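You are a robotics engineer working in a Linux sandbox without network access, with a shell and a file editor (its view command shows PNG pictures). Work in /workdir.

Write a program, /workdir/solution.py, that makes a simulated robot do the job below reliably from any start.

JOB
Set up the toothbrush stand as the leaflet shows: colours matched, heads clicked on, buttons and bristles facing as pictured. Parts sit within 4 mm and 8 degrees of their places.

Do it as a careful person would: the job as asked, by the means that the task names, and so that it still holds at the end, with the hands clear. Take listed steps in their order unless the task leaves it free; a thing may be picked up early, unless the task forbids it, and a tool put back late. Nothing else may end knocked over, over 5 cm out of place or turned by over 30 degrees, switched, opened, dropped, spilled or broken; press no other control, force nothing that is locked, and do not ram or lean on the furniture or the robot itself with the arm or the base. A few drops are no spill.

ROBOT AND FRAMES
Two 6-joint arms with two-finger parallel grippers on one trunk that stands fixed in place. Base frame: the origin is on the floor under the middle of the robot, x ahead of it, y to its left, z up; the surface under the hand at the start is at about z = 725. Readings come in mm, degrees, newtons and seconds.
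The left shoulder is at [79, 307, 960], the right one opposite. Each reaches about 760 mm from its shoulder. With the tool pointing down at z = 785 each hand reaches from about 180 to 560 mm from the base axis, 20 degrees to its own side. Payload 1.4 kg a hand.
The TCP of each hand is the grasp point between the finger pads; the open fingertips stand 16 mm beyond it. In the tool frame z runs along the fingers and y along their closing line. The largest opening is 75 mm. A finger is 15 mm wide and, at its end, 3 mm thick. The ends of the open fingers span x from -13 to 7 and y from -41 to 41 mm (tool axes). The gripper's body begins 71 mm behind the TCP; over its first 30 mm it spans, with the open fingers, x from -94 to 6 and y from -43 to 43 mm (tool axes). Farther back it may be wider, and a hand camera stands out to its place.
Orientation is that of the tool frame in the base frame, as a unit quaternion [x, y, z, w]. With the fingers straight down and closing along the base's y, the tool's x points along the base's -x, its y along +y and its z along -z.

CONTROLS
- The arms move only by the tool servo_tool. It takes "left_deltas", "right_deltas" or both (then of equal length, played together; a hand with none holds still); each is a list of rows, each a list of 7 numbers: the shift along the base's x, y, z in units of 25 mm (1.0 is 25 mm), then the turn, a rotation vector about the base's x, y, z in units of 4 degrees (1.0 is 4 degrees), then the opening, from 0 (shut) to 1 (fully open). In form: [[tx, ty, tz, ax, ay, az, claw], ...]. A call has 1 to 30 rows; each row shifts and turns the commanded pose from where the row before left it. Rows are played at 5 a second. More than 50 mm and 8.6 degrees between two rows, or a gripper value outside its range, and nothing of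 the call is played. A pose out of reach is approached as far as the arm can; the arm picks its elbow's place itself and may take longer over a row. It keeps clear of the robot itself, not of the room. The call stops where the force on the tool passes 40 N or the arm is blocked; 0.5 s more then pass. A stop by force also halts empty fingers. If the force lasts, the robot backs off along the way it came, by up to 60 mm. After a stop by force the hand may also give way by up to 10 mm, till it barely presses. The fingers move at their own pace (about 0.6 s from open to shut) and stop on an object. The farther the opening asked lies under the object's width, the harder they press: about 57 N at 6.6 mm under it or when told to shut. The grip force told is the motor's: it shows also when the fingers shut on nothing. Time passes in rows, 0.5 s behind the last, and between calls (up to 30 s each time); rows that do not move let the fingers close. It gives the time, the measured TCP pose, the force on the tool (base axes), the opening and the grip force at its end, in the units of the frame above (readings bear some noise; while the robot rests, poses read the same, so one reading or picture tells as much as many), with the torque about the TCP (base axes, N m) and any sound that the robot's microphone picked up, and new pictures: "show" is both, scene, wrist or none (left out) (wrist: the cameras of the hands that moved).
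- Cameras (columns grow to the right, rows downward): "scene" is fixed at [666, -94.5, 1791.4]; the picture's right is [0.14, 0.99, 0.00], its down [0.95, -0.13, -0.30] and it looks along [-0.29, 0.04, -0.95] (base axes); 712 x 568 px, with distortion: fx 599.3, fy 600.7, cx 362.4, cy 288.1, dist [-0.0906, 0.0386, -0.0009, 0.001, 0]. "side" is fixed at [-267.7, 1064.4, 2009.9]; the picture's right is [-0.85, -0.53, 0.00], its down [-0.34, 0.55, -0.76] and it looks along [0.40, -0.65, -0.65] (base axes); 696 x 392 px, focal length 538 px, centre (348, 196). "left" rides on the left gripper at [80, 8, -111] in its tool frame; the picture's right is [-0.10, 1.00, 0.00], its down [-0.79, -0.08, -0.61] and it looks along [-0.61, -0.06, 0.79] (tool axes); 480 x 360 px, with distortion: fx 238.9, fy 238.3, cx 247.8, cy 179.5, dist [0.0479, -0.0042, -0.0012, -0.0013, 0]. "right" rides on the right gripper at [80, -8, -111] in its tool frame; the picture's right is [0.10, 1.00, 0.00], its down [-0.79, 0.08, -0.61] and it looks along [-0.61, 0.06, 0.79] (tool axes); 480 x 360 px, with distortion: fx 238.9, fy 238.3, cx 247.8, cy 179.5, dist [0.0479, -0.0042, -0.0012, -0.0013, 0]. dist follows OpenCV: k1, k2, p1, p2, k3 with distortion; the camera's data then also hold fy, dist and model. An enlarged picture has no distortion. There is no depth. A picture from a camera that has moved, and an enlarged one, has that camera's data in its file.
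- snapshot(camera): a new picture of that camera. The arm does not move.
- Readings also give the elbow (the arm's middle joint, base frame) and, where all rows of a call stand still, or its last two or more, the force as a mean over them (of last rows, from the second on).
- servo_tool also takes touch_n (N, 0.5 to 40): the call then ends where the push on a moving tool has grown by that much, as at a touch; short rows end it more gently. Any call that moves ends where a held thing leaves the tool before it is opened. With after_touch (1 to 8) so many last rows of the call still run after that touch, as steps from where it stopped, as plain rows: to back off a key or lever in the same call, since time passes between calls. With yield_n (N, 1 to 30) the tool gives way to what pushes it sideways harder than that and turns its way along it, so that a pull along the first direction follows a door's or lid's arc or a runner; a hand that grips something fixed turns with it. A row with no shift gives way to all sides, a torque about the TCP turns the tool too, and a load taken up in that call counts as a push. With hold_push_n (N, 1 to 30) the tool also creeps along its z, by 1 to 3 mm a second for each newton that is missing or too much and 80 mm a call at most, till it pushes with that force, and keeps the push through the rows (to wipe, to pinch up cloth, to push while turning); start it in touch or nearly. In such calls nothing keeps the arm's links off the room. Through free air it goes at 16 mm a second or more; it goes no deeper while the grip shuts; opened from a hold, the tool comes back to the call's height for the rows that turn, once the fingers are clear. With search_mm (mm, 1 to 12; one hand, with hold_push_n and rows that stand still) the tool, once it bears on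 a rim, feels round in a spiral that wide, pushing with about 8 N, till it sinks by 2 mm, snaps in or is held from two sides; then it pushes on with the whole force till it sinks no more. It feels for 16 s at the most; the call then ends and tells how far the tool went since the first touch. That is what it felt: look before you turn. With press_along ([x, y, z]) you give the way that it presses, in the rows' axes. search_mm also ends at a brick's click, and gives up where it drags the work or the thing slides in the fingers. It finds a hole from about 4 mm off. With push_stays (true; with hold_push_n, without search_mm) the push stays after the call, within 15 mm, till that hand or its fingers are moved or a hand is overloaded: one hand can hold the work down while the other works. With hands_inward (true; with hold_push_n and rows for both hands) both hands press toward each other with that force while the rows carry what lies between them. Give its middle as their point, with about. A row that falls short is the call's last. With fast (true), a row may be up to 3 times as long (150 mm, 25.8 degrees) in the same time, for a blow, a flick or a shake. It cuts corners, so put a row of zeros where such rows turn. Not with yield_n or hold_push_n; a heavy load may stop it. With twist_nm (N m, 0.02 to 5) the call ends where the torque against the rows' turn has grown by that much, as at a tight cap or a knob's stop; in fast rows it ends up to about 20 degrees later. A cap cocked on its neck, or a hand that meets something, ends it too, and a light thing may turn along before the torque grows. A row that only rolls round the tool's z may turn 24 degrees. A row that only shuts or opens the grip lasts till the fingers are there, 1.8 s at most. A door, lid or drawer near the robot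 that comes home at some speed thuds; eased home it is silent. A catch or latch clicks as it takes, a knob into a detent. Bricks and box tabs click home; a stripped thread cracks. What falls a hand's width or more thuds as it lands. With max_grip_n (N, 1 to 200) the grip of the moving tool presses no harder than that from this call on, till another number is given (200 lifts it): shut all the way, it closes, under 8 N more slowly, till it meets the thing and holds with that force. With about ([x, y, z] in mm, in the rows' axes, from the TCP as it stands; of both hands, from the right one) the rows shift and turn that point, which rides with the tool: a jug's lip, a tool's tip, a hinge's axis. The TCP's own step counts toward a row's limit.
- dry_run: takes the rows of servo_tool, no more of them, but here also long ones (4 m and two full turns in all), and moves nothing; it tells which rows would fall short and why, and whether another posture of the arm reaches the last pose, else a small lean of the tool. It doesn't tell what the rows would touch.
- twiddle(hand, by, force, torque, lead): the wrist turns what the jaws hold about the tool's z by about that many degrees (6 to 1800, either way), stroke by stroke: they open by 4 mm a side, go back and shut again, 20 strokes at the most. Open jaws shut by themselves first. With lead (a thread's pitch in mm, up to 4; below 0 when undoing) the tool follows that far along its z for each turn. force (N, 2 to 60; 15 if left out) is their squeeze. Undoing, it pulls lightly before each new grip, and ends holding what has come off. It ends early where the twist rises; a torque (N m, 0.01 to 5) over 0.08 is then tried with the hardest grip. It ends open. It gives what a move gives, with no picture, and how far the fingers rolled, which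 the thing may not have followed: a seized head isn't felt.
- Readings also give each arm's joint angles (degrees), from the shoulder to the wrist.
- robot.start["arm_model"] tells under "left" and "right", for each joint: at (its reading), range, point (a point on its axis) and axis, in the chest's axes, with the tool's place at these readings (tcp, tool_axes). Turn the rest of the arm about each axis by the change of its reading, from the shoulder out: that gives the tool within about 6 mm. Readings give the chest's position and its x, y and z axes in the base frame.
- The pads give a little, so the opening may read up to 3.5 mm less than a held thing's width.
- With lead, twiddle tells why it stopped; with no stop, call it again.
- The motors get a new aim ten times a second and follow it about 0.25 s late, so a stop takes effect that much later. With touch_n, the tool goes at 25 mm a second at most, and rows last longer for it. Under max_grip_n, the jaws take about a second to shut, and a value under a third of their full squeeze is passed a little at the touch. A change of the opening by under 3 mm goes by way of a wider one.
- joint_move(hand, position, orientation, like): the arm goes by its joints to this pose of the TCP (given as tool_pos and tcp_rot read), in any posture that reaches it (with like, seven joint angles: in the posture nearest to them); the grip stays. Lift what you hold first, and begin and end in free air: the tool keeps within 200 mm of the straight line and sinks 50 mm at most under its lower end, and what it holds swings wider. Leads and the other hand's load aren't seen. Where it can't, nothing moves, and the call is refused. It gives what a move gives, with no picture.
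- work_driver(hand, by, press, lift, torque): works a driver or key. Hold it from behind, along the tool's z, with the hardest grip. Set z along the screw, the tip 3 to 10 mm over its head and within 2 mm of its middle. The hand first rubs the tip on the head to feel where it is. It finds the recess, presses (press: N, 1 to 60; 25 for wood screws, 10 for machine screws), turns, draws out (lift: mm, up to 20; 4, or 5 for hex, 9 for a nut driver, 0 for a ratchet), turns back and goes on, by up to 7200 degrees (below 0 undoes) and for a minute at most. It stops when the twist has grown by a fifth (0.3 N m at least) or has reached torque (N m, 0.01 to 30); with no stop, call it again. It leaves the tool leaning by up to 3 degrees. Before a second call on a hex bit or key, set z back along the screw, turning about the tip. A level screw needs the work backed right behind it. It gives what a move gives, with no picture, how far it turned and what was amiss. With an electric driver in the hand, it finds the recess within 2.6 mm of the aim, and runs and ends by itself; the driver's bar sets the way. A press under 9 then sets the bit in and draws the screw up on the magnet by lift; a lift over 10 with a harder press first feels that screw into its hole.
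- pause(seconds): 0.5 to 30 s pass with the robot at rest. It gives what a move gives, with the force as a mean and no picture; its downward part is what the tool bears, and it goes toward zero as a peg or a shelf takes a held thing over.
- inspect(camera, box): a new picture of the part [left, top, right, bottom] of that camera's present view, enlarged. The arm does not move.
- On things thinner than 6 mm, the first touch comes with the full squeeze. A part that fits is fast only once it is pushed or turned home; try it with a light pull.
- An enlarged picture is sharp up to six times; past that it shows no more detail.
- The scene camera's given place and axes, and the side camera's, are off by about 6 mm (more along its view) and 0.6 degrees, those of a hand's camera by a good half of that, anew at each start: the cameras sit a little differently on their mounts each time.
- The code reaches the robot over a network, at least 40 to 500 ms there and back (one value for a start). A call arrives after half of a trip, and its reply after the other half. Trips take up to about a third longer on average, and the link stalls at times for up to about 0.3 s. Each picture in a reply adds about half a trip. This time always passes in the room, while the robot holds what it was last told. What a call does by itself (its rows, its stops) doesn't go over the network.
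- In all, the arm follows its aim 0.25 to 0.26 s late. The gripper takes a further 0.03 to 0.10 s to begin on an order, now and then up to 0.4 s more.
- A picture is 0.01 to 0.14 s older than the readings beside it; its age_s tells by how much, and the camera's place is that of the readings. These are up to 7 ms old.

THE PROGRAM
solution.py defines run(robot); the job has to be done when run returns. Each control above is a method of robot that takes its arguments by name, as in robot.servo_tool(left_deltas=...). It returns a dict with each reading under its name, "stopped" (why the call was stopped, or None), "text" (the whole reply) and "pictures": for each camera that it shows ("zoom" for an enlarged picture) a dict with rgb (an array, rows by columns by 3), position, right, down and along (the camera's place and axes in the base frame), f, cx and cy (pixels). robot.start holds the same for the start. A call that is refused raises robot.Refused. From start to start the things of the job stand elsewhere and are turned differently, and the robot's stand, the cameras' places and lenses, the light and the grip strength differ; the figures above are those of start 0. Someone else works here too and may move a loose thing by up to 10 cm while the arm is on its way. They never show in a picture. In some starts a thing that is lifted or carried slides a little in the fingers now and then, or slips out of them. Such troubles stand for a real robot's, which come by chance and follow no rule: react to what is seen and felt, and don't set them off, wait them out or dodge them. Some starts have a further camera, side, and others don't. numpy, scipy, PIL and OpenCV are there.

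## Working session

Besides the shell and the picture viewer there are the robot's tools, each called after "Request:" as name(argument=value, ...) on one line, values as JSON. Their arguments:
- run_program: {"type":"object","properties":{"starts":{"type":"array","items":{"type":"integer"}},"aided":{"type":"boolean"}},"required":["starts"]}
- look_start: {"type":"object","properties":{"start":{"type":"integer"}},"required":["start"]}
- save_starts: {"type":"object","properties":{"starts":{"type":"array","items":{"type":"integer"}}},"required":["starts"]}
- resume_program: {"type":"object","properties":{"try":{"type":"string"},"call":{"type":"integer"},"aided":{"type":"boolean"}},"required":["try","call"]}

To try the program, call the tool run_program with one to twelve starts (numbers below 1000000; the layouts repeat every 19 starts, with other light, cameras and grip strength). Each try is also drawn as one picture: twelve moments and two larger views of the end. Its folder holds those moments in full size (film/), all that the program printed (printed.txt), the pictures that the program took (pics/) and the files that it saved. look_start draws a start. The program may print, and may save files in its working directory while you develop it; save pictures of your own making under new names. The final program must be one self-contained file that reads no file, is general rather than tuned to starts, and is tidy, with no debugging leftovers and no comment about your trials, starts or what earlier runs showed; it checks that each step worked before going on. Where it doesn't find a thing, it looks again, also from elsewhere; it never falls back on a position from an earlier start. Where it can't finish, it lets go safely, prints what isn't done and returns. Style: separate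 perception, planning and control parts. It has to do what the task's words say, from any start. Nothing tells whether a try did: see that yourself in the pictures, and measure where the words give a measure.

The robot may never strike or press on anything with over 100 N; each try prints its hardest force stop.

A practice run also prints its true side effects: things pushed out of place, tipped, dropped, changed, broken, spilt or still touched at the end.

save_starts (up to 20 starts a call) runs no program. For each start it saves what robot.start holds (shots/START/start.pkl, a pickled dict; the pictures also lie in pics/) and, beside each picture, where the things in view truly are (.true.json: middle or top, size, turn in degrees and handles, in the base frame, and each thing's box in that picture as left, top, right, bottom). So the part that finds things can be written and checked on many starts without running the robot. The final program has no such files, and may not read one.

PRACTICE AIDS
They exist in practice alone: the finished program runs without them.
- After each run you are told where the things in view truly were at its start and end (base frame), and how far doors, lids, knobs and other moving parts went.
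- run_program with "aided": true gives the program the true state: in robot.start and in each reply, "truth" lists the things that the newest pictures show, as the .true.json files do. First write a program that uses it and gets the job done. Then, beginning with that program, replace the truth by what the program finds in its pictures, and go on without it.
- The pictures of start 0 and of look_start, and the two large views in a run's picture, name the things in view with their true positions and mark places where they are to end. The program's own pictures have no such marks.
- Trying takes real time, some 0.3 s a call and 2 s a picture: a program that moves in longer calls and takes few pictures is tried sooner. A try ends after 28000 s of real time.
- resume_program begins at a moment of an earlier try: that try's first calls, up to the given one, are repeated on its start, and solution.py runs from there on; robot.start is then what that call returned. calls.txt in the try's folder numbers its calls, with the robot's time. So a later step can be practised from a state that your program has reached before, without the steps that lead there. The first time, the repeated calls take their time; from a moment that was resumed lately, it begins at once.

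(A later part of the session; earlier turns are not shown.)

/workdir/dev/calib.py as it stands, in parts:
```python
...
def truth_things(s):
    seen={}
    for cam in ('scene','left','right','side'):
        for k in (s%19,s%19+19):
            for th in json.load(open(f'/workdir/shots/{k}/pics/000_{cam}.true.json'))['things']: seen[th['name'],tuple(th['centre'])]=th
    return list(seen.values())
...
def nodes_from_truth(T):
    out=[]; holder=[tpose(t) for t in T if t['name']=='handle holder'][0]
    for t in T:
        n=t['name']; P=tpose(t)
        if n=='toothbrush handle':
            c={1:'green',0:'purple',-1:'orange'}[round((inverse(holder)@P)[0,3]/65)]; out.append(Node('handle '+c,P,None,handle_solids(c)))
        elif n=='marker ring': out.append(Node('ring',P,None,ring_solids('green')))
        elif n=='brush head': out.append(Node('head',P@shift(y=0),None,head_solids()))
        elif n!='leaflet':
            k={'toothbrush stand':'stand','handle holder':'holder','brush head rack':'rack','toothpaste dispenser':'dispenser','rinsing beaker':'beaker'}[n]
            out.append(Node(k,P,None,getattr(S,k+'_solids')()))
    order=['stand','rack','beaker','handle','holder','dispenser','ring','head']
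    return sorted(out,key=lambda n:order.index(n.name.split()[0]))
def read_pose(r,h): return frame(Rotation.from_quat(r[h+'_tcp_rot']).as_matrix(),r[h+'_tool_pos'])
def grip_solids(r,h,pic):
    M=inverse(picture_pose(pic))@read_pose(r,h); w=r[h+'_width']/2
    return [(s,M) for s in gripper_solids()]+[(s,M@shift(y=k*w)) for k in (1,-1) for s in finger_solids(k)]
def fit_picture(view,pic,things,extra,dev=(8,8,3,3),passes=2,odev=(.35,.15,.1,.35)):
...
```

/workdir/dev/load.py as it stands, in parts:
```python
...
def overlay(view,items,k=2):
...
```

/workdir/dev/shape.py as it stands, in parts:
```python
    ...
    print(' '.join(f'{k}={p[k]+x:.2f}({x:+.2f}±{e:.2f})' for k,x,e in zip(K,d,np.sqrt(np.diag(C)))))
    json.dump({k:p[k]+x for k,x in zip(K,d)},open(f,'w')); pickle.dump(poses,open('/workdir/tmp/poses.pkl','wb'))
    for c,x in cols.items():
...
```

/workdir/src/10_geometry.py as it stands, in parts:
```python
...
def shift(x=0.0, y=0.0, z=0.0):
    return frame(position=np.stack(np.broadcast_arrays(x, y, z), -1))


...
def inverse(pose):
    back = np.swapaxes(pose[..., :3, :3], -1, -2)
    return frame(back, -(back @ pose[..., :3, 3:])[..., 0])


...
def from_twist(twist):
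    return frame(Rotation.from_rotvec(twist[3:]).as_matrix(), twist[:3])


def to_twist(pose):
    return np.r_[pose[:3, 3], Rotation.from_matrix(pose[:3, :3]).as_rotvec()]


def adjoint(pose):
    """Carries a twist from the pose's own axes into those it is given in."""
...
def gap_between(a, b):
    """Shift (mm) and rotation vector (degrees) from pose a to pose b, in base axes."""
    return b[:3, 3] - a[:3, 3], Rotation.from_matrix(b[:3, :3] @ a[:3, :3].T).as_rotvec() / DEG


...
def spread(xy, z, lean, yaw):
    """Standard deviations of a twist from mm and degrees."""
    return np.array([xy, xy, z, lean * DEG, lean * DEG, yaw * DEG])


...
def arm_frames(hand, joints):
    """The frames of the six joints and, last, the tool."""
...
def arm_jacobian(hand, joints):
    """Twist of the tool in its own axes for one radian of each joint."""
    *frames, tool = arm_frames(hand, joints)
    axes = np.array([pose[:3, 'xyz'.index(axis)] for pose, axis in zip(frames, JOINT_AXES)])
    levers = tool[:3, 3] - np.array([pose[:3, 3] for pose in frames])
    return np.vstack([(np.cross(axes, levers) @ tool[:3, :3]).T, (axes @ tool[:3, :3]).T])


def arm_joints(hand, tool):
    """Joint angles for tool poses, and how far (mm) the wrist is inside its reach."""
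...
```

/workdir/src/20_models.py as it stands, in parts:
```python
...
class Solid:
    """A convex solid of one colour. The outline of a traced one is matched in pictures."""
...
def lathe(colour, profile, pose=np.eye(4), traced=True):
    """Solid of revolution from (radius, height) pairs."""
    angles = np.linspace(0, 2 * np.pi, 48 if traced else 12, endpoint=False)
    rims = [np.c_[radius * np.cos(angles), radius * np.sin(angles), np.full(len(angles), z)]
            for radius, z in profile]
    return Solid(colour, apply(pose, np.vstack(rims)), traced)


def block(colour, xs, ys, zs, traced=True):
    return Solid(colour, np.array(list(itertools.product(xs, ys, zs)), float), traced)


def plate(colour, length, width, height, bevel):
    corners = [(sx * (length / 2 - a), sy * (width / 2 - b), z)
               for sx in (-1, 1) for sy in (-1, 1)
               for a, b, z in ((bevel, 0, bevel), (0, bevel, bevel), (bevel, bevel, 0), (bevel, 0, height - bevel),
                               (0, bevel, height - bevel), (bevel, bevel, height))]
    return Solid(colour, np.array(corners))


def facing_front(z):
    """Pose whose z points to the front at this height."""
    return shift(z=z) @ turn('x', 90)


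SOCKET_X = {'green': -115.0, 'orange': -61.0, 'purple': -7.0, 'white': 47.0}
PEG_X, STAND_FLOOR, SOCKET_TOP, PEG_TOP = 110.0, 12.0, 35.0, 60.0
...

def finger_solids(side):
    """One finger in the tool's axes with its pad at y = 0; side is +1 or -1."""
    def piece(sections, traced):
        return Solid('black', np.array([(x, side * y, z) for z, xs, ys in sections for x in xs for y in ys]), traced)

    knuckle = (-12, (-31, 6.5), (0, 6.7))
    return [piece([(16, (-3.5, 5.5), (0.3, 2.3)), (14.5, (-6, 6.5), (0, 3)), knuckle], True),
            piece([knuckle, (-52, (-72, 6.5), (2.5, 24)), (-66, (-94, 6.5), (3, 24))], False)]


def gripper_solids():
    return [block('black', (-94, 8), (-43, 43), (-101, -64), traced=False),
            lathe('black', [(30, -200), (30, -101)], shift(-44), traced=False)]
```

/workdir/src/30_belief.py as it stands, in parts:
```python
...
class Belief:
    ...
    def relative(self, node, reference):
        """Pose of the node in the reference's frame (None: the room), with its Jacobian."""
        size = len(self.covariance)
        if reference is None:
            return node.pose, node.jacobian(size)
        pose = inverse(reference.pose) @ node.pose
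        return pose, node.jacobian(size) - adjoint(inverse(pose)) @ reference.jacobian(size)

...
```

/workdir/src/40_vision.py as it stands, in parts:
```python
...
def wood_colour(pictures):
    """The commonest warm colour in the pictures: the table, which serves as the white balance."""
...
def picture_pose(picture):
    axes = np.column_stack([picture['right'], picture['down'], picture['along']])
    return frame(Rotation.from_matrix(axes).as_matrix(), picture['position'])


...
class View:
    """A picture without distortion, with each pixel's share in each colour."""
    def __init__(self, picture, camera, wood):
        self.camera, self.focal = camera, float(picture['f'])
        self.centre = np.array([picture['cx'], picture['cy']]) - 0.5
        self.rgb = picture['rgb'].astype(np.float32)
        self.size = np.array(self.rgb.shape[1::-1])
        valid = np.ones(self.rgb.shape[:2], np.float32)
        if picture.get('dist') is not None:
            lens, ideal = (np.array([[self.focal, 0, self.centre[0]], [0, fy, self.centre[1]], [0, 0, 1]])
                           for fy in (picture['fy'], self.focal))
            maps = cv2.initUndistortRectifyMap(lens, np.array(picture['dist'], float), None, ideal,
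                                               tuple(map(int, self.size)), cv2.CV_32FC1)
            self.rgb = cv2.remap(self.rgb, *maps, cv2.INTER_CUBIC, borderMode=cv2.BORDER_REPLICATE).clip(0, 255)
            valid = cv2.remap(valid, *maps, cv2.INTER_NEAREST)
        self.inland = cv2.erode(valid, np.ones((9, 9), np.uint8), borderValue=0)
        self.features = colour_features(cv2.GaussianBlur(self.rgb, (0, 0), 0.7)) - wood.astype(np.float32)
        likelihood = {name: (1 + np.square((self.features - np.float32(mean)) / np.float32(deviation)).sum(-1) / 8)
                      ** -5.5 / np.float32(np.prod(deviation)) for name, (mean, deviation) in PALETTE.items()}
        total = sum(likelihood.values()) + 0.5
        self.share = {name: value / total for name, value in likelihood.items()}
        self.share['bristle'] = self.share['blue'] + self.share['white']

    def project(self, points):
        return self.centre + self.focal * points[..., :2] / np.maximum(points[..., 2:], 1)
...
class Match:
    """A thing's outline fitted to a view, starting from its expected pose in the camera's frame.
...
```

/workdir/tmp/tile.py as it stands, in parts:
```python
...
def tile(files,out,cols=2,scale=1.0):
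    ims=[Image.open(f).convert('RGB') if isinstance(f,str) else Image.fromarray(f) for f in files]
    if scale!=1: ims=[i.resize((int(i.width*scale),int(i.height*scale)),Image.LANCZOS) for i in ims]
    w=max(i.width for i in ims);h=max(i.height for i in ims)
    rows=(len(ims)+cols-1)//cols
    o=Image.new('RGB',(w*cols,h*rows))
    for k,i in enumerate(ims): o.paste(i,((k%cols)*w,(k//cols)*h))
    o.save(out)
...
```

```bash
cd /workdir; python3 - <<'E'
p='src/20_models.py'; s=open(p).read()
a=s.index("SOCKET_X = {"); b=s.index("def finger_solids")
s=s[:a]+'''SOCKET_X = {'green': -117.5, 'orange': -62.5, 'purple': -7.5, 'white': 47.5}
PEG_X, STAND_FLOOR, SOCKET_TOP, PEG_TOP = 110.0, 12.0, 35.0, 60.0
HOLDER_X, HOLDER_FLOOR, HOLDER_TOP = (-65.0, 0.0, 65.0), 6.0, 20.0
RACK_X, RACK_Y, RACK_FLOOR, RACK_TOP = (-50.0, 0.0, 50.0), 27.5, 8.0, 22.0
SHOULDER_Z, NECK_Z, HANDLE_TOP, BUTTON_Z = 122.0, 130.0, 148.0, 82.0


def stand_solids():
    sockets = [lathe(colour, [(radius, STAND_FLOOR), (radius, SOCKET_TOP)], shift(x))
               for (colour, x), radius in zip(SOCKET_X.items(), (19, 19, 19, 19.5))]
    return [plate('slate', 305, 80, 0, STAND_FLOOR, 1.5), *sockets,
            lathe('steel', [(6, STAND_FLOOR), (6, PEG_TOP)], shift(PEG_X), traced=False)]


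def holder_solids():
    cups = [lathe('white', [(19, 4), (19, HOLDER_TOP)], shift(x), traced=False) for x in HOLDER_X]
    return [plate('white', 200, 70, 1, 4, 0.5), *cups]


def rack_solids():
    return [plate('sky', 150, 100, RACK_FLOOR - 3, RACK_FLOOR, 1)]


def handle_solids(colour):
    return [lathe(colour, [(13.5, 0), (13.5, 90), (12, 110.5), (9.4, SHOULDER_Z)]),
            lathe('white', [(5, SHOULDER_Z), (5, NECK_Z - 1), (4, NECK_Z)]),
            lathe('steel', [(1.9, NECK_Z), (1.9, HANDLE_TOP)], traced=False),
            lathe('white', [(5, 12.5), (5, 14.5)], facing_front(BUTTON_Z))]


def ring_solids(colour):
    return [lathe(colour, [(9, 0), (9, 8)])]


def head_solids():
    return [lathe('white', [(7, 0), (6.6, 20), (4.1, 33)]),
            lathe('white', [(4.1, 33), (3.2, 60)]),
            lathe('white', [(6.3, -2.6), (6.3, 1)], facing_front(64.5)),
            lathe('bristle', [(6.2, 1), (6.2, 12.8)], facing_front(64.5))]


def dispenser_solids():
    return [lathe('white', [(14, 0), (14, 33)]), lathe('teal', [(14, 33), (14, 43)]),
            lathe('white', [(14, 43), (14, 95), (12, 98)]), lathe('teal', [(12, 98), (12, 107.5), (9.2, 116)])]


def beaker_solids():
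    return [lathe('yellow', [(28, 0), (23.8, 75), (23, 76)])]


'''+s[b:]
a=s.index("def plate("); b=s.index("def facing_front")
s=s[:a]+'''def plate(colour, length, width, bottom, top, bevel):
    cuts = ((bevel, 0, bevel), (0, bevel, bevel), (bevel, bevel, 0))
    return Solid(colour, np.array([(sx * (length / 2 - dx), sy * (width / 2 - dy), z) for dx, dy, dz in cuts
                                   for sx in (-1, 1) for sy in (-1, 1) for z in (bottom + dz, top - dz)]))


'''+s[b:]
s=s.replace("Solid('black'","Solid('dark'").replace("block('black'","block('dark'").replace("lathe('black'","lathe('dark'")
open(p,'w').write(s)
p='src/40_vision.py'; s=open(p).read()
s=s.replace("""self.share['white']
""","""self.share['white']
        self.share['dark'] = self.share['black'] + self.share['slate']
""")
open(p,'w').write(s)
p='dev/calib.py'; s=open(p).read()
s=s.replace("P@shift(y=0)","P@shift(y=2.5)"); open(p,'w').write(s)
E
cat > tmp/q.py <<'E'
import sys; sys.path.insert(0,'dev')
from calib import *
D=pickle.load(open('runs/005_start0/data.pkl','rb')); sh={s['name']:s for s in D['shots']}; things=nodes_from_truth(truth_things(0))
st=pickle.load(open('shots/0/start.pkl','rb')); ims=[]
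for base,name in (('l1','l1a'),('l1','l1b'),('r1','r1a'),('r2','r2a'),('r3','r3a'),('l2','l2a')):
    h='left' if base[0]=='l' else 'right'; wood=wood_colour([st['pictures'][h]]+[x['pic'] for x in D['shots'] if x['name'][0]==h[0]])
    s=sh[base]; v=View(s['pic'],None,wood); ex=grip_solids(s['read'],h,s['pic']); b,cam,out=fit_picture(v,s['pic'],things,ex,passes=3)
    print(base,[(n.name,m.count,round(float(m.support),2),int(m.surprise)) for n,m,p in out],gap_between(picture_pose(s['pic']),cam.pose))
    v=View(sh[name]['pic'],None,wood); it=[]
    for n in b.nodes[1:]:
        po,J=b.relative(n,cam); m=Match(v,n.solids,po,J@b.covariance@J.T+np.diag(spread(1,1,.5,3)**2),ex+[(x,inverse(cam.pose)@o.pose) for o in b.nodes[1:] if o is not n for x in o.solids])
        if m.count: it.append((m,po@from_twist(m.twist))); print('   ',n.name,m.count,round(m.support,2),m.twist*[1,1,1,57,57,57],np.median(m.miss).round(2))
    ims.append(overlay(v,it,1.4))
tile(ims,'tmp/a.png',3)
E
python3 tmp/q.py
```

```text
l1 [('dispenser', 128, 0.95, 0), ('handle green', 107, 0.97, 2), ('handle purple', 105, 0.98, 0), ('handle orange', 99, 1.0, 0), ('beaker', 53, 1.0, 6)] (array([-4.93,  2.76, -0.67]), array([-0.67, -0.22, -0.61]))
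    handle orange 116 1.0 [-0.    0.21 -0.26 -0.23  0.02  0.72] -0.11
    dispenser 363 0.96 [ 0.77  1.21 -0.28  0.51 -0.4  -0.23] 0.16
l1 [('dispenser', 128, 0.95, 0), ('handle green', 107, 0.97, 2), ('handle purple', 105, 0.98, 0), ('handle orange', 99, 1.0, 0), ('beaker', 53, 1.0, 6)] (array([-4.93,  2.76, -0.67]), array([-0.67, -0.22, -0.61]))
    handle orange 161 0.94 [ 0.09  0.17 -0.19 -0.14 -0.05  0.34] -0.33
    handle purple 167 0.92 [ 0.18  0.37 -0.27 -0.02 -0.05  0.04] -0.35
    dispenser 283 0.97 [ 0.93  1.51 -0.49  0.48 -0.37  0.23] 0.15
r1 [('head', 135, 0.77, 0), ('rack', 31, 1.0, 0), ('head', 122, 0.75, 0), ('head', 124, 0.77, 0), ('stand', 9, 0.44, 3), ('ring', 12, 1.0, 0)] (array([-5.76,  1.66,  0.32]), array([-1.57, -3.19,  0.02]))
    rack 28 1.0 [-0.01 -0.06 -0.11 -0.02  0.01 -0.01] 0.02
    ring 29 1.0 [ 0.09  0.12  0.25 -0.02  0.02 -0.05] -0.03
    head 282 0.7 [-0.08  0.33 -0.36  0.03  0.09  0.28] -0.37
    head 278 0.81 [ 0.09  0.16 -0.13 -0.01  0.06 -1.14] -0.21
    head 287 0.73 [ 0.21  0.31 -0.28 -0.09 -0.02 -1.79] -0.39
r2 [('stand', 69, 0.55, 0), ('rack', 59, 1.0, 1), ('ring', 46, 1.0, 2), ('ring', 45, 0.96, 0), ('beaker', 11, 1.0, 3), ('head', 13, 1.0, 0)] (array([-7.85,  1.53, -3.79]), array([-1.35, -3.44,  0.92]))
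    ring 120 1.0 [ 0.64  0.77  1.27  0.01 -0.05  0.05] 0.54
r3 [('stand', 401, 0.98, 0), ('dispenser', 125, 0.97, 3), ('beaker', 67, 0.96, 4), ('holder', 30, 1.0, 17)] (array([-8.91,  5.28, -2.86]), array([-0.21, -3.6 ,  0.71]))
    stand 380 0.89 [ 0.13 -0.2  -0.11 -0.15 -0.08 -0.07] -1.25
    beaker 11 1.0 [ 0.17  0.09 -0.21 -0.01  0.02  0.03] 0.01
l2 [('handle orange', 141, 0.9, 0), ('handle green', 136, 0.88, 1), ('dispenser', 111, 0.79, 1), ('handle purple', 100, 1.0, 0), ('beaker', 29, 0.97, 1), ('stand', 15, 0.53, 0), ('holder', 29, 0.97, 10)] (array([-4.97,  3.32, -1.07]), array([-0.41, -0.33, -0.8 ]))
    handle orange 117 0.46 [ 0.07 -0.88 -0.39 -0.01 -0.07  0.08] -0.37
    dispenser 136 0.8 [-0.26 -0.1   0.4  -0.01  0.29  0.05] 0.02
```

View /workdir/tmp/a.png

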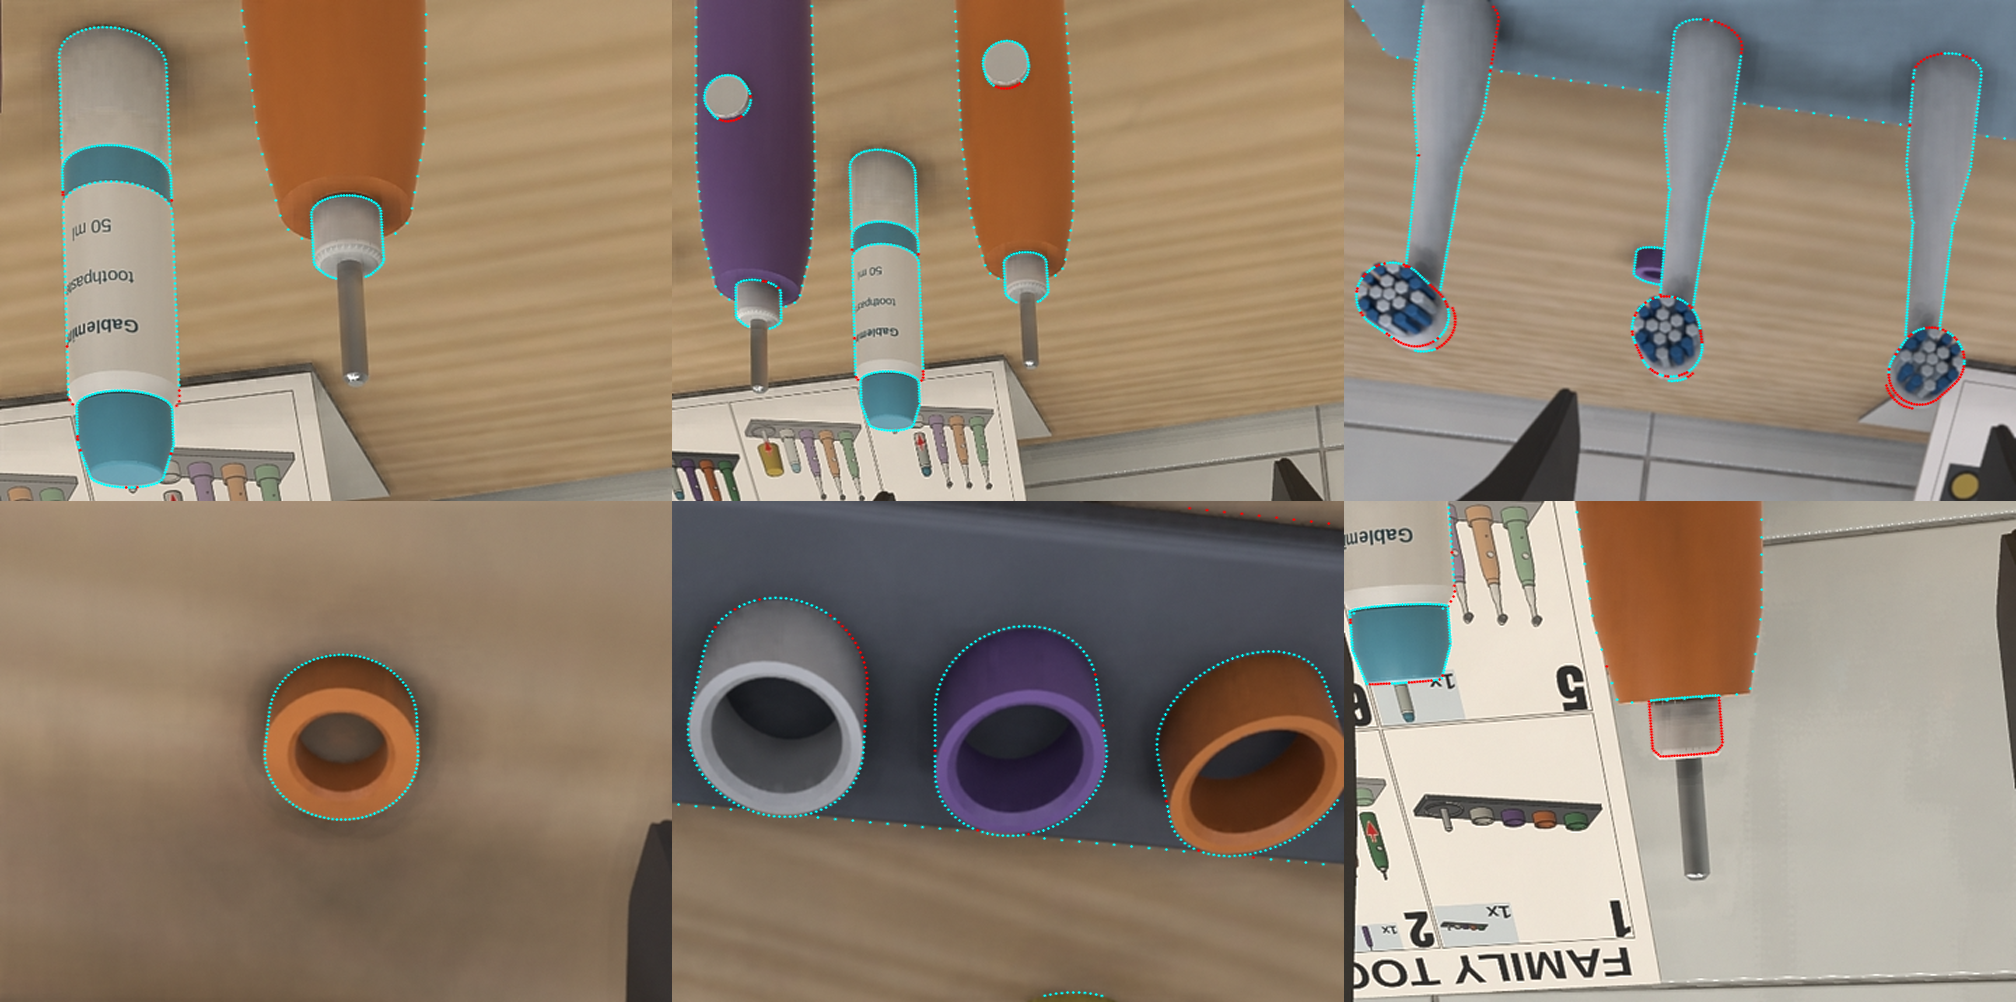

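```bash
cd /workdir; cat > tmp/q.py <<'E'
import sys; sys.path.insert(0,'dev')
from calib import *
from scipy.optimize import least_squares
P=pickle.load(open('tmp/poses.pkl','rb')); G={}
for s,h,n,rd,tr,C,r in P: G.setdefault((s,h),[]).append((n,rd,tr,C,r))
def mount(h,L): return inverse(read_pose(L[0][4],h))@L[0][1]
def grav(h,q):
    F=arm_frames(h,q); m=[(F[1]@shift(z=132),1.2),(F[2]@shift(120,0,50),.9),(F[3]@shift(40),.45),(F[4]@shift(30),.4),(F[5]@shift(90),.6)]
    t=np.zeros(6)
    for j in range(6):
        a=F[j][:3,'xyz'.index(JOINT_AXES[j])]
        for k,(T,w) in enumerate(m):
            if k+1>=j: t[j]+=a@np.cross((T[:3,3]-F[j][:3,3])/1000,[0,0,-9.81*w])
    return t
def build(mode):
    rows=[]
    for (s,h),L in G.items():
        M=mount(h,L); out=[]
        for n,rd,tr,C,r in L:
            T=rd@inverse(M); q=arm_joints(h,T)[0]; J=adjoint(inverse(M))@arm_jacobian(h,q)
            out.append((q,J,to_twist(inverse(rd)@tr),C,grav(h,q),T,M,tr,n))
        rows.append((s,h,out))
    return rows
R=build(0)
def solve(h,out,flex,w):
    x=np.zeros(12); pri=np.diag(1/np.r_[np.full(6,2*DEG),spread(3,3,.5,.5)]**2)
    for it in range(3):
        A=pri.copy(); b=-pri@x; res=[]
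        for q,J,e,C,g,T,M,tr,n in out:
            qq=q+(x[:6]+flex*g)/DEG; pred=arm_frames(h,qq)[-1]@M@from_twist(x[6:]); r=to_twist(inverse(pred)@tr)
            H=np.c_[J,np.eye(6)]; W=np.linalg.inv(4*C+J@J.T*(w*DEG)**2+np.diag(spread(.3,.3,.05,.05)**2)); W=W/(1+(r@W@r/20)**2*(it>0))
            A+=H.T@W@H; b+=H.T@W@r; res.append((r,np.linalg.solve(J,r),W,g,n,q))
        x+=np.linalg.solve(A,b)
    return x,res
for flex in (np.zeros(6),):
    allr=[];xs=[]
    for s,h,out in R:
        x,res=solve(h,out,flex,.15); allr+=res; xs.append(x)
        print(s,h,len(out),'dq',x[:6]/DEG,'cam',x[6:9],x[9:]/DEG,'rms',np.sqrt(np.mean([r[0]**2 for r in res],0))*[1,1,1,57,57,57])
    r=np.array([r[0] for r in allr])*[1,1,1,57,57,57]; print('median abs',np.median(abs(r),0)); xs=np.array(xs); print(xs.mean(0)*([57]*6+[1]*3+[57]*3),xs.std(0)*([57]*6+[1]*3+[57]*3))
def cost(f): return np.concatenate([np.linalg.cholesky(r[2]).T@r[0] for s,h,out in R for r in solve(h,out,np.r_[0,f,0]*DEG,.15)[1]])
o=least_squares(cost,np.zeros(4),diff_step=None,x_scale=.1,max_nfev=4); print('flex deg/Nm',o.x,o.cost,(cost(np.zeros(4))**2).sum()/2, len(o.fun))
E
time python3 tmp/q.py
```

```text
0 left 11 dq [ 0.24 -0.1   0.31 -0.27 -0.73  0.17] cam [ 0.21  1.52 -6.17] [ 0.08 -0.16 -0.14] rms [1.32 1.   1.5  0.21 0.4  0.12]
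0 right 10 dq [ 0.96 -1.08  1.23 -2.69 -1.72  0.06] cam [ 3.47 -3.32 -7.5 ] [-0.57  0.15 -0.12] rms [2.1  4.31 2.77 0.62 0.21 0.45]
1 left 9 dq [ 0.4   1.27 -0.82  1.49  0.03  1.79] cam [ 1.05  4.17 -1.74] [ 0.13 -0.09  0.  ] rms [2.25 2.78 1.23 0.32 0.25 0.29]
1 right 9 dq [-0.01 -1.26  1.3  -1.91  0.75  1.4 ] cam [ 0.33 -5.19 -6.81] [-0.09  0.45  0.46] rms [2.86 2.98 2.3  0.44 0.28 0.16]
2 left 8 dq [ 0.29  1.63 -0.33  2.06 -0.02  1.67] cam [0.07 5.22 7.  ] [0.55 0.09 0.21] rms [3.59 2.9  2.38 0.29 0.35 0.31]
2 right 9 dq [ 0.52 -0.87  1.43 -2.02  0.07 -2.84] cam [ 1.59 -0.26  4.  ] [-0.17  0.17 -0.22] rms [2.65 4.4  2.38 0.59 0.26 0.39]
3 left 7 dq [ 0.13  0.87 -1.15  2.41  0.56  2.88] cam [ 1.21  2.53 -4.34] [-0.13  0.27  0.34] rms [2.17 1.79 0.78 0.28 0.19 0.28]
3 right 8 dq [-0.91  0.92  0.42  0.35  2.3  -1.99] cam [1.27 1.31 4.29] [-0.1   0.32 -0.02] rms [1.84 2.72 1.65 0.29 0.3  0.32]
4 left 8 dq [-0.14  0.01  0.39 -0.39 -0.39  2.48] cam [ 0.67  2.25 -0.71] [-0.44 -0.07  0.09] rms [1.5  1.62 1.01 0.32 0.24 0.35]
4 right 9 dq [-1.32  1.54 -0.46  1.88  2.1   1.77] cam [-1.75 -0.14  1.1 ] [-0.2   0.02  0.29] rms [3.21 4.03 4.73 0.37 0.34 0.3 ]
5 left 9 dq [ 1.    1.62 -1.04  2.67 -1.05 -0.55] cam [0.34 5.59 0.13] [ 0.18  0.01 -0.05] rms [2.94 2.71 1.81 0.24 0.23 0.27]
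5 right 9 dq [ 1.79 -1.69  1.48 -2.34 -2.85 -2.56] cam [ 4.25 -9.02 -7.11] [-0.36  0.32 -0.25] rms [4.14 2.71 3.58 0.42 0.44 0.39]
6 left 8 dq [ 0.38  1.99 -1.18  3.34  2.07  0.34] cam [0.31 8.12 3.9 ] [0.16 0.09 0.1 ] rms [5.   3.   2.07 0.23 0.11 0.33]
6 right 8 dq [ 0.29  1.36 -1.23  2.1  -1.4  -0.75] cam [1.97 3.69 3.36] [-0.44 -0.21 -0.39] rms [3.48 3.33 2.41 0.25 0.31 0.22]
7 left 8 dq [ 0.33 -0.86  0.78 -1.11 -1.69 -0.49] cam [ 1.47 -3.11 -4.18] [-0.3  -0.04 -0.19] rms [2.75 2.26 2.6  0.12 0.27 0.19]
7 right 9 dq [ 1.25 -1.96  2.56 -3.45 -1.56 -3.15] cam [ 1.24 -2.22 -0.92] [-0.45 -0.17 -0.47] rms [4.24 5.06 3.87 0.64 0.34 0.36]
8 left 8 dq [ 0.45 -0.46  0.35 -0.34 -1.02 -1.5 ] cam [-0.07 -1.34 -6.  ] [-0.11  0.05 -0.08] rms [1.1  0.91 1.   0.16 0.14 0.18]
8 right 8 dq [-1.01  0.09  0.66  1.58  0.91 -1.73] cam [4.28 0.72 7.8 ] [-0.53 -0.05 -0.51] rms [2.95 2.55 1.23 0.47 0.3  0.41]
9 left 9 dq [ 0.37  0.92 -0.64  1.75  0.97 -1.92] cam [-0.08  2.98 -5.79] [-0.08  0.04 -0.12] rms [2.92 2.16 1.42 0.24 0.18 0.18]
9 right 9 dq [ 0.41 -0.09  0.61 -0.23 -1.15 -5.04] cam [ 0.68  0.37 -3.42] [-0.26  0.09 -0.37] rms [3.23 2.67 3.53 0.52 0.35 0.38]
13 left 8 dq [-0.15  1.24 -0.54  1.51  0.46  1.1 ] cam [ 1.43 -0.07 -0.54] [-0.06  0.42  0.31] rms [1.98 1.83 0.72 0.2  0.25 0.29]
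13 right 9 dq [ 0.73 -1.46  0.83 -1.4  -1.13 -1.99] cam [-0.08 -4.04 -4.84] [-0.16  0.36  0.14] rms [3.99 3.56 2.94 0.33 0.37 0.31]
14 left 9 dq [ 0.25  1.02 -0.35  1.28  0.61 -3.36] cam [1.35 5.   2.86] [-0.05 -0.04 -0.39] rms [1.69 1.35 1.3  0.16 0.18 0.17]
14 right 8 dq [ 0.1  -0.43  0.16  0.85 -0.56  0.69] cam [-1.41 -1.73  3.14] [-0.58 -0.01  0.16] rms [2.07 2.56 0.57 0.38 0.3  0.28]
median abs [1.76 1.77 1.21 0.19 0.17 0.16]
[ 0.26  0.17  0.2   0.29 -0.18 -0.56  0.99  0.54 -0.94 -0.17  0.08 -0.05] [0.66 1.16 0.97 1.85 1.29 2.02 1.43 3.84 4.59 0.26 0.18 0.26]
flex deg/Nm [ 0.06 -0.05  0.43  0.48] 703.5151324419102 728.9933491686243 1242
real	0m10.755s
user	0m10.555s
sys	0m0.132s
```

```bash
cd /workdir; cat > tmp/q2.py <<'E'
exec(open('tmp/q.py').read().split("def solve")[0])
for s,h,out in R:
    if (s,h) not in ((0,'right'),(5,'right'),(6,'left'),(7,'right'),(9,'right')): continue
    print(s,h)
    for q,J,e,C,g,T,M,tr,n in out:
        Tt=tr@inverse(M); d=to_twist(inverse(T)@Tt); a,w=gap_between(T,Tt)
        print(f'{n:9s}',q.round(),'tool',d[:3].round(1),(d[3:]/DEG).round(1),'base',a.round(1),w.round(1),np.sqrt(np.diag(C))[:3].max().round(1))
E
python3 tmp/q2.py
```

```text
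0 right
r1        [ -9.  12.  55. -21.   6.  -6.] tool [-1.5  1.1 -8.8] [ 1.1 -3.3 -1.1] base [-5.2  1.2  7.3] [-1.6 -3.3  0.1] 0.6
r3        [32. 20. 21. 31. -7. 20.] tool [ 1.4  7.5 -5.3] [ 0.6 -3.3 -0.9] base [-4.4  6.8  4.5] [-0.2 -3.4  0.6] 0.6
r4        [18. 41.  6. 42. -0.  8.] tool [ 1.6  4.8 -1.4] [ 1.1 -3.3 -1.1] base [-2.4  4.5  1.4] [-0.5 -3.5  1.1] 0.5
p0_right  [  0. -11.  15.  66.  -0.   0.] tool [ 5.5  2.4 -4.8] [ 1.2 -3.9 -0.8] base [-6.8  2.4  2.6] [-1.4 -3.9  0.4] 0.8
p2_right  [ 34.  29. -19.  71.  -5.  33.] tool [ 3.6  8.7 -2.4] [-0.1 -3.4 -1. ] base [-4.   8.7  1.8] [-0.1 -3.4  0.9] 0.6
p3_right  [-17.   0.  11.  56.   9. -20.] tool [ 6.3 -0.4 -7.1] [ 2.1 -3.3 -0.8] base [-8.7 -1.2  3.8] [-2.  -3.5 -0.2] 1.0
p4_right  [ 16.  25. -15.  57.  20. -40.] tool [-2.4  2.5 -5. ] [ 2.4 -1.  -1.9] base [-2.4  0.9  5.5] [-0.7 -3.1  0.4] 1.0
p6_right  [25. 24. -7. 34.  0. -0.] tool [ -6.1   8.8 -11.6] [ 2.  -2.  -1.8] base [-6.2  6.8 12.8] [-1.6 -3.   0.1] 1.2
p7_right  [  0. -11.  16.  65.  -0.   0.] tool [ 4.1  2.2 -4.7] [ 1.1 -4.  -0.8] base [-5.4  2.2  2.9] [-1.3 -4.   0.4] 0.8
p8_right  [35. -7. 12. 65. -0.  0.] tool [-1.5  8.2 -4.8] [ 1.5 -3.1 -1. ] base [-4.9  6.6  5. ] [ 0.3 -3.5  0.4] 0.9
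5 right
p0_right  [ -0. -11.  15.  66.  -0.  -0.] tool [ 8.9  1.7 -5.2] [ 2.3 -3.  -4.5] base [-10.1   1.7   1.8] [-3.7 -3.   3.5] 0.8
p1_right  [  6.  21.  -4.  72.   0. -63.] tool [ 5.2  2.2 -2.6] [ 4.   0.8 -4.5] base [-3.9 -4.2  2.6] [-2.1 -3.5  4.5] 1.0
p2_right  [ 34.  29. -19.  72.  -5.  33.] tool [ 9.8  9.3 -0.8] [ 0.6 -4.3 -4.2] base [-9.9  9.3 -0.8] [-1.3 -4.3  4. ] 0.6
p3_right  [-17.   0.  12.  55.   9. -20.] tool [10.9 -0.8 -7. ] [ 3.1 -1.9 -4.7] base [-12.7  -1.9   1.9] [-4.5 -2.3  3. ] 0.8
p4_right  [ 16.  25. -15.  57.  20. -40.] tool [-0.4  5.  -2.4] [ 3.7  0.5 -5.6] base [-4.8  1.8  2.3] [-3.5 -5.   3. ] 0.8
p5_right  [  4.  40. -34.  83.   0.   9.] tool [ 9.2  5.7 -0.5] [ 2.1 -3.3 -4.6] base [-8.7  6.4  0.4] [-2.4 -3.1  4.6] 0.7
p6_right  [25. 24. -8. 34. -0.  0.] tool [ 2.5  9.4 -6.7] [ 2.2 -2.4 -4.7] base [-9.6  5.9  3.6] [-3.2 -4.1  2.2] 1.1
p7_right  [  0. -11.  15.  66.  -1.   0.] tool [ 9.4  1.9 -4.3] [ 2.2 -3.2 -4.4] base [-10.3   1.9   0.8] [-3.6 -3.2  3.4] 0.8
p8_right  [35. -7. 12. 65. -0.  0.] tool [ 5.2 10.4 -0.6] [ 3.2 -3.2 -4.5] base [-10.1   5.6  -1.3] [-1.8 -5.2  3.1] 0.8
6 left
p0_left   [  0. -10.  15.  66.   0.   0.] tool [1.1 5.5 2.8] [-2.2  4.4  0.1] base [-0.1  5.5 -3. ] [2.1 4.4 0.7] 0.6
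p1_left   [-35.  -7.  12.  65.   0.  -0.] tool [ 4.  15.6  3.4] [-2.9  4.5  0.4] base [ 6.8 14.3 -4.6] [4.9 2.1 0.6] 0.6
p2_left   [-7. 21. -4. 72.  0. 63.] tool [ 1.7  5.5 -1.3] [2.5 3.6 0.4] base [4.6 3.5 1.3] [ 2.5  3.6 -0.4] 0.7
p3_left   [-34.  29. -19.  71.   5. -34.] tool [-5.6 16.5  3. ] [-4.5  2.3  0.7] base [ 6.1 16.5 -2.1] [4.6 2.3 0.1] 0.6
p4_left   [17.  0. 11. 56. -9. 20.] tool [2.4 0.2 2.7] [-0.5  5.  -0.9] base [-1.   0.3 -3.5] [0.5 5.  1. ] 0.7
p5_left   [-16.  26. -16.  57. -20.  40.] tool [8.1 4.6 3.6] [ 0.8  4.9 -1.4] base [ 1.4  6.8 -7.2] [3.5 3.7 0.8] 0.9
p6_left   [ -4.  41. -34.  83.  -0.  -9.] tool [-2.5  5.1 -0.7] [-2.9  3.8  0.2] base [2.  5.3 0.7] [ 2.6  4.  -0.2] 0.7
p8_left   [ -1. -11.  14.  66.   0.  -0.] tool [1.  6.4 2.8] [-2.2  4.4 -0. ] base [ 0.1  6.4 -3. ] [2.1 4.4 0.8] 0.6
7 right
p0_right  [  0. -11.  15.  66.  -0.   0.] tool [2.8 0.2 0.3] [ 1.6 -4.  -4.4] base [-2.6  0.2 -1.2] [-3.  -4.   3.6] 0.9
p1_right  [  6.  21.  -3.  72.  -0. -63.] tool [-5.7  0.1  0.9] [ 4.  -0.5 -4.4] base [ 1.9  5.4 -0.9] [-0.9 -4.   4.3] 0.9
p2_right  [ 34.  29. -19.  71.  -5.  33.] tool [-0.6  6.7  1.9] [ 0.3 -3.5 -4.2] base [ 0.9  6.7 -1.8] [-1.  -3.5  4. ] 0.6
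p3_right  [-17.   0.  11.  56.   9. -20.] tool [-3.3 -4.5 -3.6] [ 2.3 -2.5 -5. ] base [ 1.8 -4.3  4.6] [-4.  -2.9  3.6] 1.1
p4_right  [ 16.  25. -15.  57.  20. -40.] tool [-11.6   1.1   0.3] [ 3.5 -0.5 -5.7] base [4.2 9.4 5.6] [-2.6 -5.3  3.2] 0.9
p5_right  [  4.  40. -33.  83.   0.   9.] tool [1.7 1.1 3.6] [ 1.3 -4.1 -4.6] base [-1.5  1.2 -3.6] [-1.6 -4.   4.6] 0.8
p6_right  [25. 24. -8. 34.  0.  0.] tool [ -5.5  -0.3 -10.1] [ 2.  -2.5 -4.7] base [-1.9 -1.3 11.3] [-3.  -4.2  2.3] 1.3
p7_right  [ -0. -11.  15.  65.  -0.  -0.] tool [ 2.6 -0.3  0.6] [ 1.6 -4.1 -4.4] base [-2.2 -0.3 -1.4] [-3.  -4.1  3.6] 0.9
p8_right  [35. -7. 12. 65. -0. -0.] tool [-7.6  8.5  2. ] [ 2.5 -2.9 -4.6] base [ 1.5 11.4  0.7] [-1.5 -4.6  3.5] 1.0
9 right
p0_right  [ -0. -11.  15.  66.   0.  -0.] tool [ 7.1 -2.5 -3.2] [ 1.1 -0.1 -5.7] base [-7.8 -2.5  0.6] [-3.  -0.2  5. ] 0.6
p1_right  [  6.  21.  -4.  72.   0. -64.] tool [ 0.1 -4.2 -2.6] [ 0.7  0.8 -5.6] base [ 3.8 -1.6  2.6] [-1.  -0.4  5.6] 1.0
p2_right  [ 34.  29. -19.  71.  -6.  33.] tool [ 1.8 -6.4  2. ] [ 1.6 -0.6 -5.8] base [-1.4 -6.4 -2.3] [-2.6 -0.7  5.5] 0.6
p3_right  [-17.   1.  10.  56.   9. -20.] tool [ 6.2 -3.2 -6.2] [ 0.8  0.3 -5.6] base [-7.9 -4.   3. ] [-3.1  0.1  4.8] 0.9
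p4_right  [ 16.  26. -16.  57.  20. -40.] tool [ 3.9 -7.8 -7.6] [ 0.7  1.7 -6.1] base [  3.1 -10.2   4.6] [-3.3 -2.3  4.9] 1.2
p5_right  [  4.  40. -34.  83.  -0.   9.] tool [ 2.1 -2.7 -3. ] [ 1.2 -0.1 -5.9] base [-2.4 -2.5  3. ] [-1.2  0.   5.9] 0.6
p6_right  [25. 24. -8. 34.  0.  0.] tool [-0.4 -5.1 -1.1] [ 1.4  1.2 -6.5] base [ 1.8 -4.8  1.1] [-5.2 -1.1  4.1] 0.7
p7_right  [  0. -10.  14.  65.  -0.  -0.] tool [ 6.9 -2.3 -3.9] [ 1.3 -0.1 -5.6] base [-7.8 -2.3  1.2] [-3.1 -0.1  4.8] 0.6
p8_right  [35. -7. 12. 65.  0. -0.] tool [ 2.9 -1.8  1.3] [ 2.3  0.3 -6. ] base [-0.8 -2.8 -2.2] [-3.6 -2.1  4.8] 0.7
```

```bash
cd /workdir; cat > tmp/q2.py <<'E'
exec(open('tmp/q.py').read().split("def solve")[0])
from scipy.optimize import minimize
from scipy.linalg import block_diag,cho_factor,cho_solve
D=[]
for s,h,out in R:
    y=[];B=[];Jq=[];E=[];N=[];Q=[];X=[];Gv=[];Rr=[]
    for q,J,e,C,g,T,M,tr,n in out:
        Tt=tr@inverse(M); a,w=gap_between(T,Tt); y.append(np.r_[a,w*DEG]); Rb=block_diag(T[:3,:3],T[:3,:3]); Rt=block_diag(Tt[:3,:3],Tt[:3,:3])
        Jq.append(Rb@arm_jacobian(h,q)); e=Rt@adjoint(M); E.append(e); N.append(e@C@e.T); Q.append(q); X.append(T[:3,3]); Gv.append(Jq[-1]*g); Rr.append(Rb)
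    D.append((np.concatenate(y),np.vstack(Jq),np.vstack(E),block_diag(*N),np.array(Q),np.array(X),np.vstack(Gv),np.vstack(Rr),h))
sp=lambda a,b:np.diag(np.r_[[a*a]*3,[(b*DEG)**2]*3])
def nll(p,ret=False):
    tot=0;A=np.eye(6)/(1*DEG)**2;b=np.zeros(6);ld=0
    for y,Jq,E,N,Q,X,Gv,Rr,h in D:
        n=len(Q); I=np.tile(np.eye(6),(n,1)); dq=((Q[:,None]-Q)**2); dx=((X[:,None]-X)**2).sum(-1)
        K=I@sp(p['cp'],p['cr'])@I.T+Jq@Jq.T*(p['jq']*DEG)**2+E@np.diag(np.r_[p['ex'],p['ex'],p['ez'],[p['er']*DEG]*3]**2)@E.T+N*p['n']**2+np.kron(np.eye(n),sp(p['wp'],p['wr']))
        if 'gp' in p: K+=np.kron(np.exp(-dq.sum(-1)/2/p['lq']**2),sp(p['gp'],p['gr']))
        if 'xp' in p: K+=np.kron(np.exp(-dx/2/p['lx']**2),sp(p['xp'],p['xr']))
        if 'jg' in p: K+=np.kron(np.exp(-dq.sum(-1)/2/p['lj']**2),np.ones((6,6)))*(Jq@Jq.T)*(p['jg']*DEG)**2
        if 'j1' in p:
            for j in range(6): K+=np.kron(np.exp(-dq[...,j]/2/p['l1']**2),np.ones((6,6)))*np.outer(Jq[:,j],Jq[:,j])*(p['j1']*DEG)**2
        if 'jw' in p: K+=np.kron(np.eye(n),np.ones((6,6)))*(Jq@Jq.T)*(p['jw']*DEG)**2
        if 'tp' in p: K+=Rr@sp(p['tp'],p['tr'])@Rr.T
        if 'fl' in p: K+=Gv@Gv.T*(p['fl']*DEG)**2
        c=cho_factor(K); z=cho_solve(c,np.c_[y,Gv]); tot+=y@z[:,0]/2+np.log(np.diag(c[0])).sum(); A=A+Gv.T@z[:,1:]; b=b+Gv.T@z[:,0]
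    f=np.linalg.solve(A,b)
    return (f/DEG,np.sqrt(np.diag(np.linalg.inv(A)))/DEG) if ret else tot-f@b/2
base=dict(cp=3,cr=2.5,jq=.3,ex=2,ez=4,er=.4,n=1.5,wp=.7,wr=.1)
for ex in ({},dict(gp=3,gr=.7,lq=80),dict(xp=3,xr=.7,lx=300),dict(jg=.3,lj=60),dict(j1=.3,l1=40),dict(jw=.2),dict(tp=2,tr=.5),dict(fl=.05),dict(gp=3,gr=.7,lq=80,xp=3,xr=.7,lx=300,j1=.3,l1=40,tp=1,tr=.3)):
    p={**base,**ex}; k=list(p); o=minimize(lambda x:nll(dict(zip(k,np.exp(x)))),np.log(list(p.values())),method='L-BFGS-B',options=dict(maxiter=25))
    p=dict(zip(k,np.exp(o.x))); print(round(o.fun,1),' '.join(f'{a}={b:.2f}' for a,b in p.items()),*nll(p,True),flush=True)
E
time python3 tmp/q2.py
```

```text
-2132.2 cp=7.04 cr=0.62 jq=1.55 ex=1.86 ez=4.37 er=0.24 n=2.65 wp=0.63 wr=0.00 [ 0.    0.02 -0.01  0.39  1.11  0.  ] [1.   0.   0.03 0.06 0.13 1.  ]
-2162.7 cp=7.03 cr=0.65 jq=1.55 ex=1.64 ez=4.41 er=0.21 n=2.24 wp=0.37 wr=0.00 gp=1.28 gr=0.13 lq=58.30 [ 0.    0.03 -0.03  0.43  1.39  0.  ] [1.   0.01 0.04 0.06 0.14 1.  ]
-2176.5 cp=6.63 cr=0.39 jq=1.53 ex=1.98 ez=4.59 er=0.21 n=2.10 wp=0.42 wr=0.02 xp=1.49 xr=0.28 lx=245.08 [ 0.    0.02 -0.06  0.44  0.92  0.  ] [1.   0.01 0.04 0.06 0.13 1.  ]
-2165.7 cp=6.90 cr=0.62 jq=1.52 ex=1.69 ez=4.48 er=0.21 n=2.38 wp=0.44 wr=0.00 jg=0.17 lj=108.51 [ 0.    0.02 -0.06  0.53  1.33  0.  ] [1.   0.01 0.04 0.06 0.13 1.  ]
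-2133.8 cp=6.99 cr=0.63 jq=1.50 ex=1.83 ez=4.38 er=0.24 n=2.60 wp=0.63 wr=0.00 j1=0.39 l1=359.90 [ 0.    0.02 -0.03  0.43  1.12  0.  ] [1.   0.01 0.04 0.06 0.13 1.  ]
-2132.3 cp=7.03 cr=0.62 jq=1.55 ex=1.86 ez=4.35 er=0.23 n=2.63 wp=0.61 wr=0.01 jw=0.01 [ 0.    0.02 -0.01  0.39  1.1   0.  ] [1.   0.   0.03 0.06 0.13 1.  ]
-2132.9 cp=7.06 cr=0.63 jq=1.53 ex=0.65 ez=3.98 er=0.20 n=2.64 wp=0.62 wr=0.00 tp=1.78 tr=0.13 [ 0.    0.02 -0.    0.39  1.12  0.  ] [1.   0.   0.03 0.06 0.13 1.  ]
-2132.5 cp=7.02 cr=0.63 jq=1.55 ex=1.87 ez=4.41 er=0.24 n=2.63 wp=0.63 wr=0.01 fl=0.01 [ 0.    0.02 -0.01  0.39  1.11  0.  ] [1.   0.01 0.03 0.06 0.13 1.  ]
-2180.3 cp=5.80 cr=0.37 jq=1.54 ex=1.56 ez=4.50 er=0.16 n=2.07 wp=0.42 wr=0.01 gp=3.45 gr=0.16 lq=312.72 xp=1.15 xr=0.28 lx=247.25 j1=0.09 l1=304.25 tp=1.07 tr=0.15 [ 0.    0.02 -0.05  0.43  1.02  0.  ] [1.   0.01 0.04 0.06 0.13 1.  ]
real	0m58.930s
user	0m58.771s
sys	0m0.145s
```

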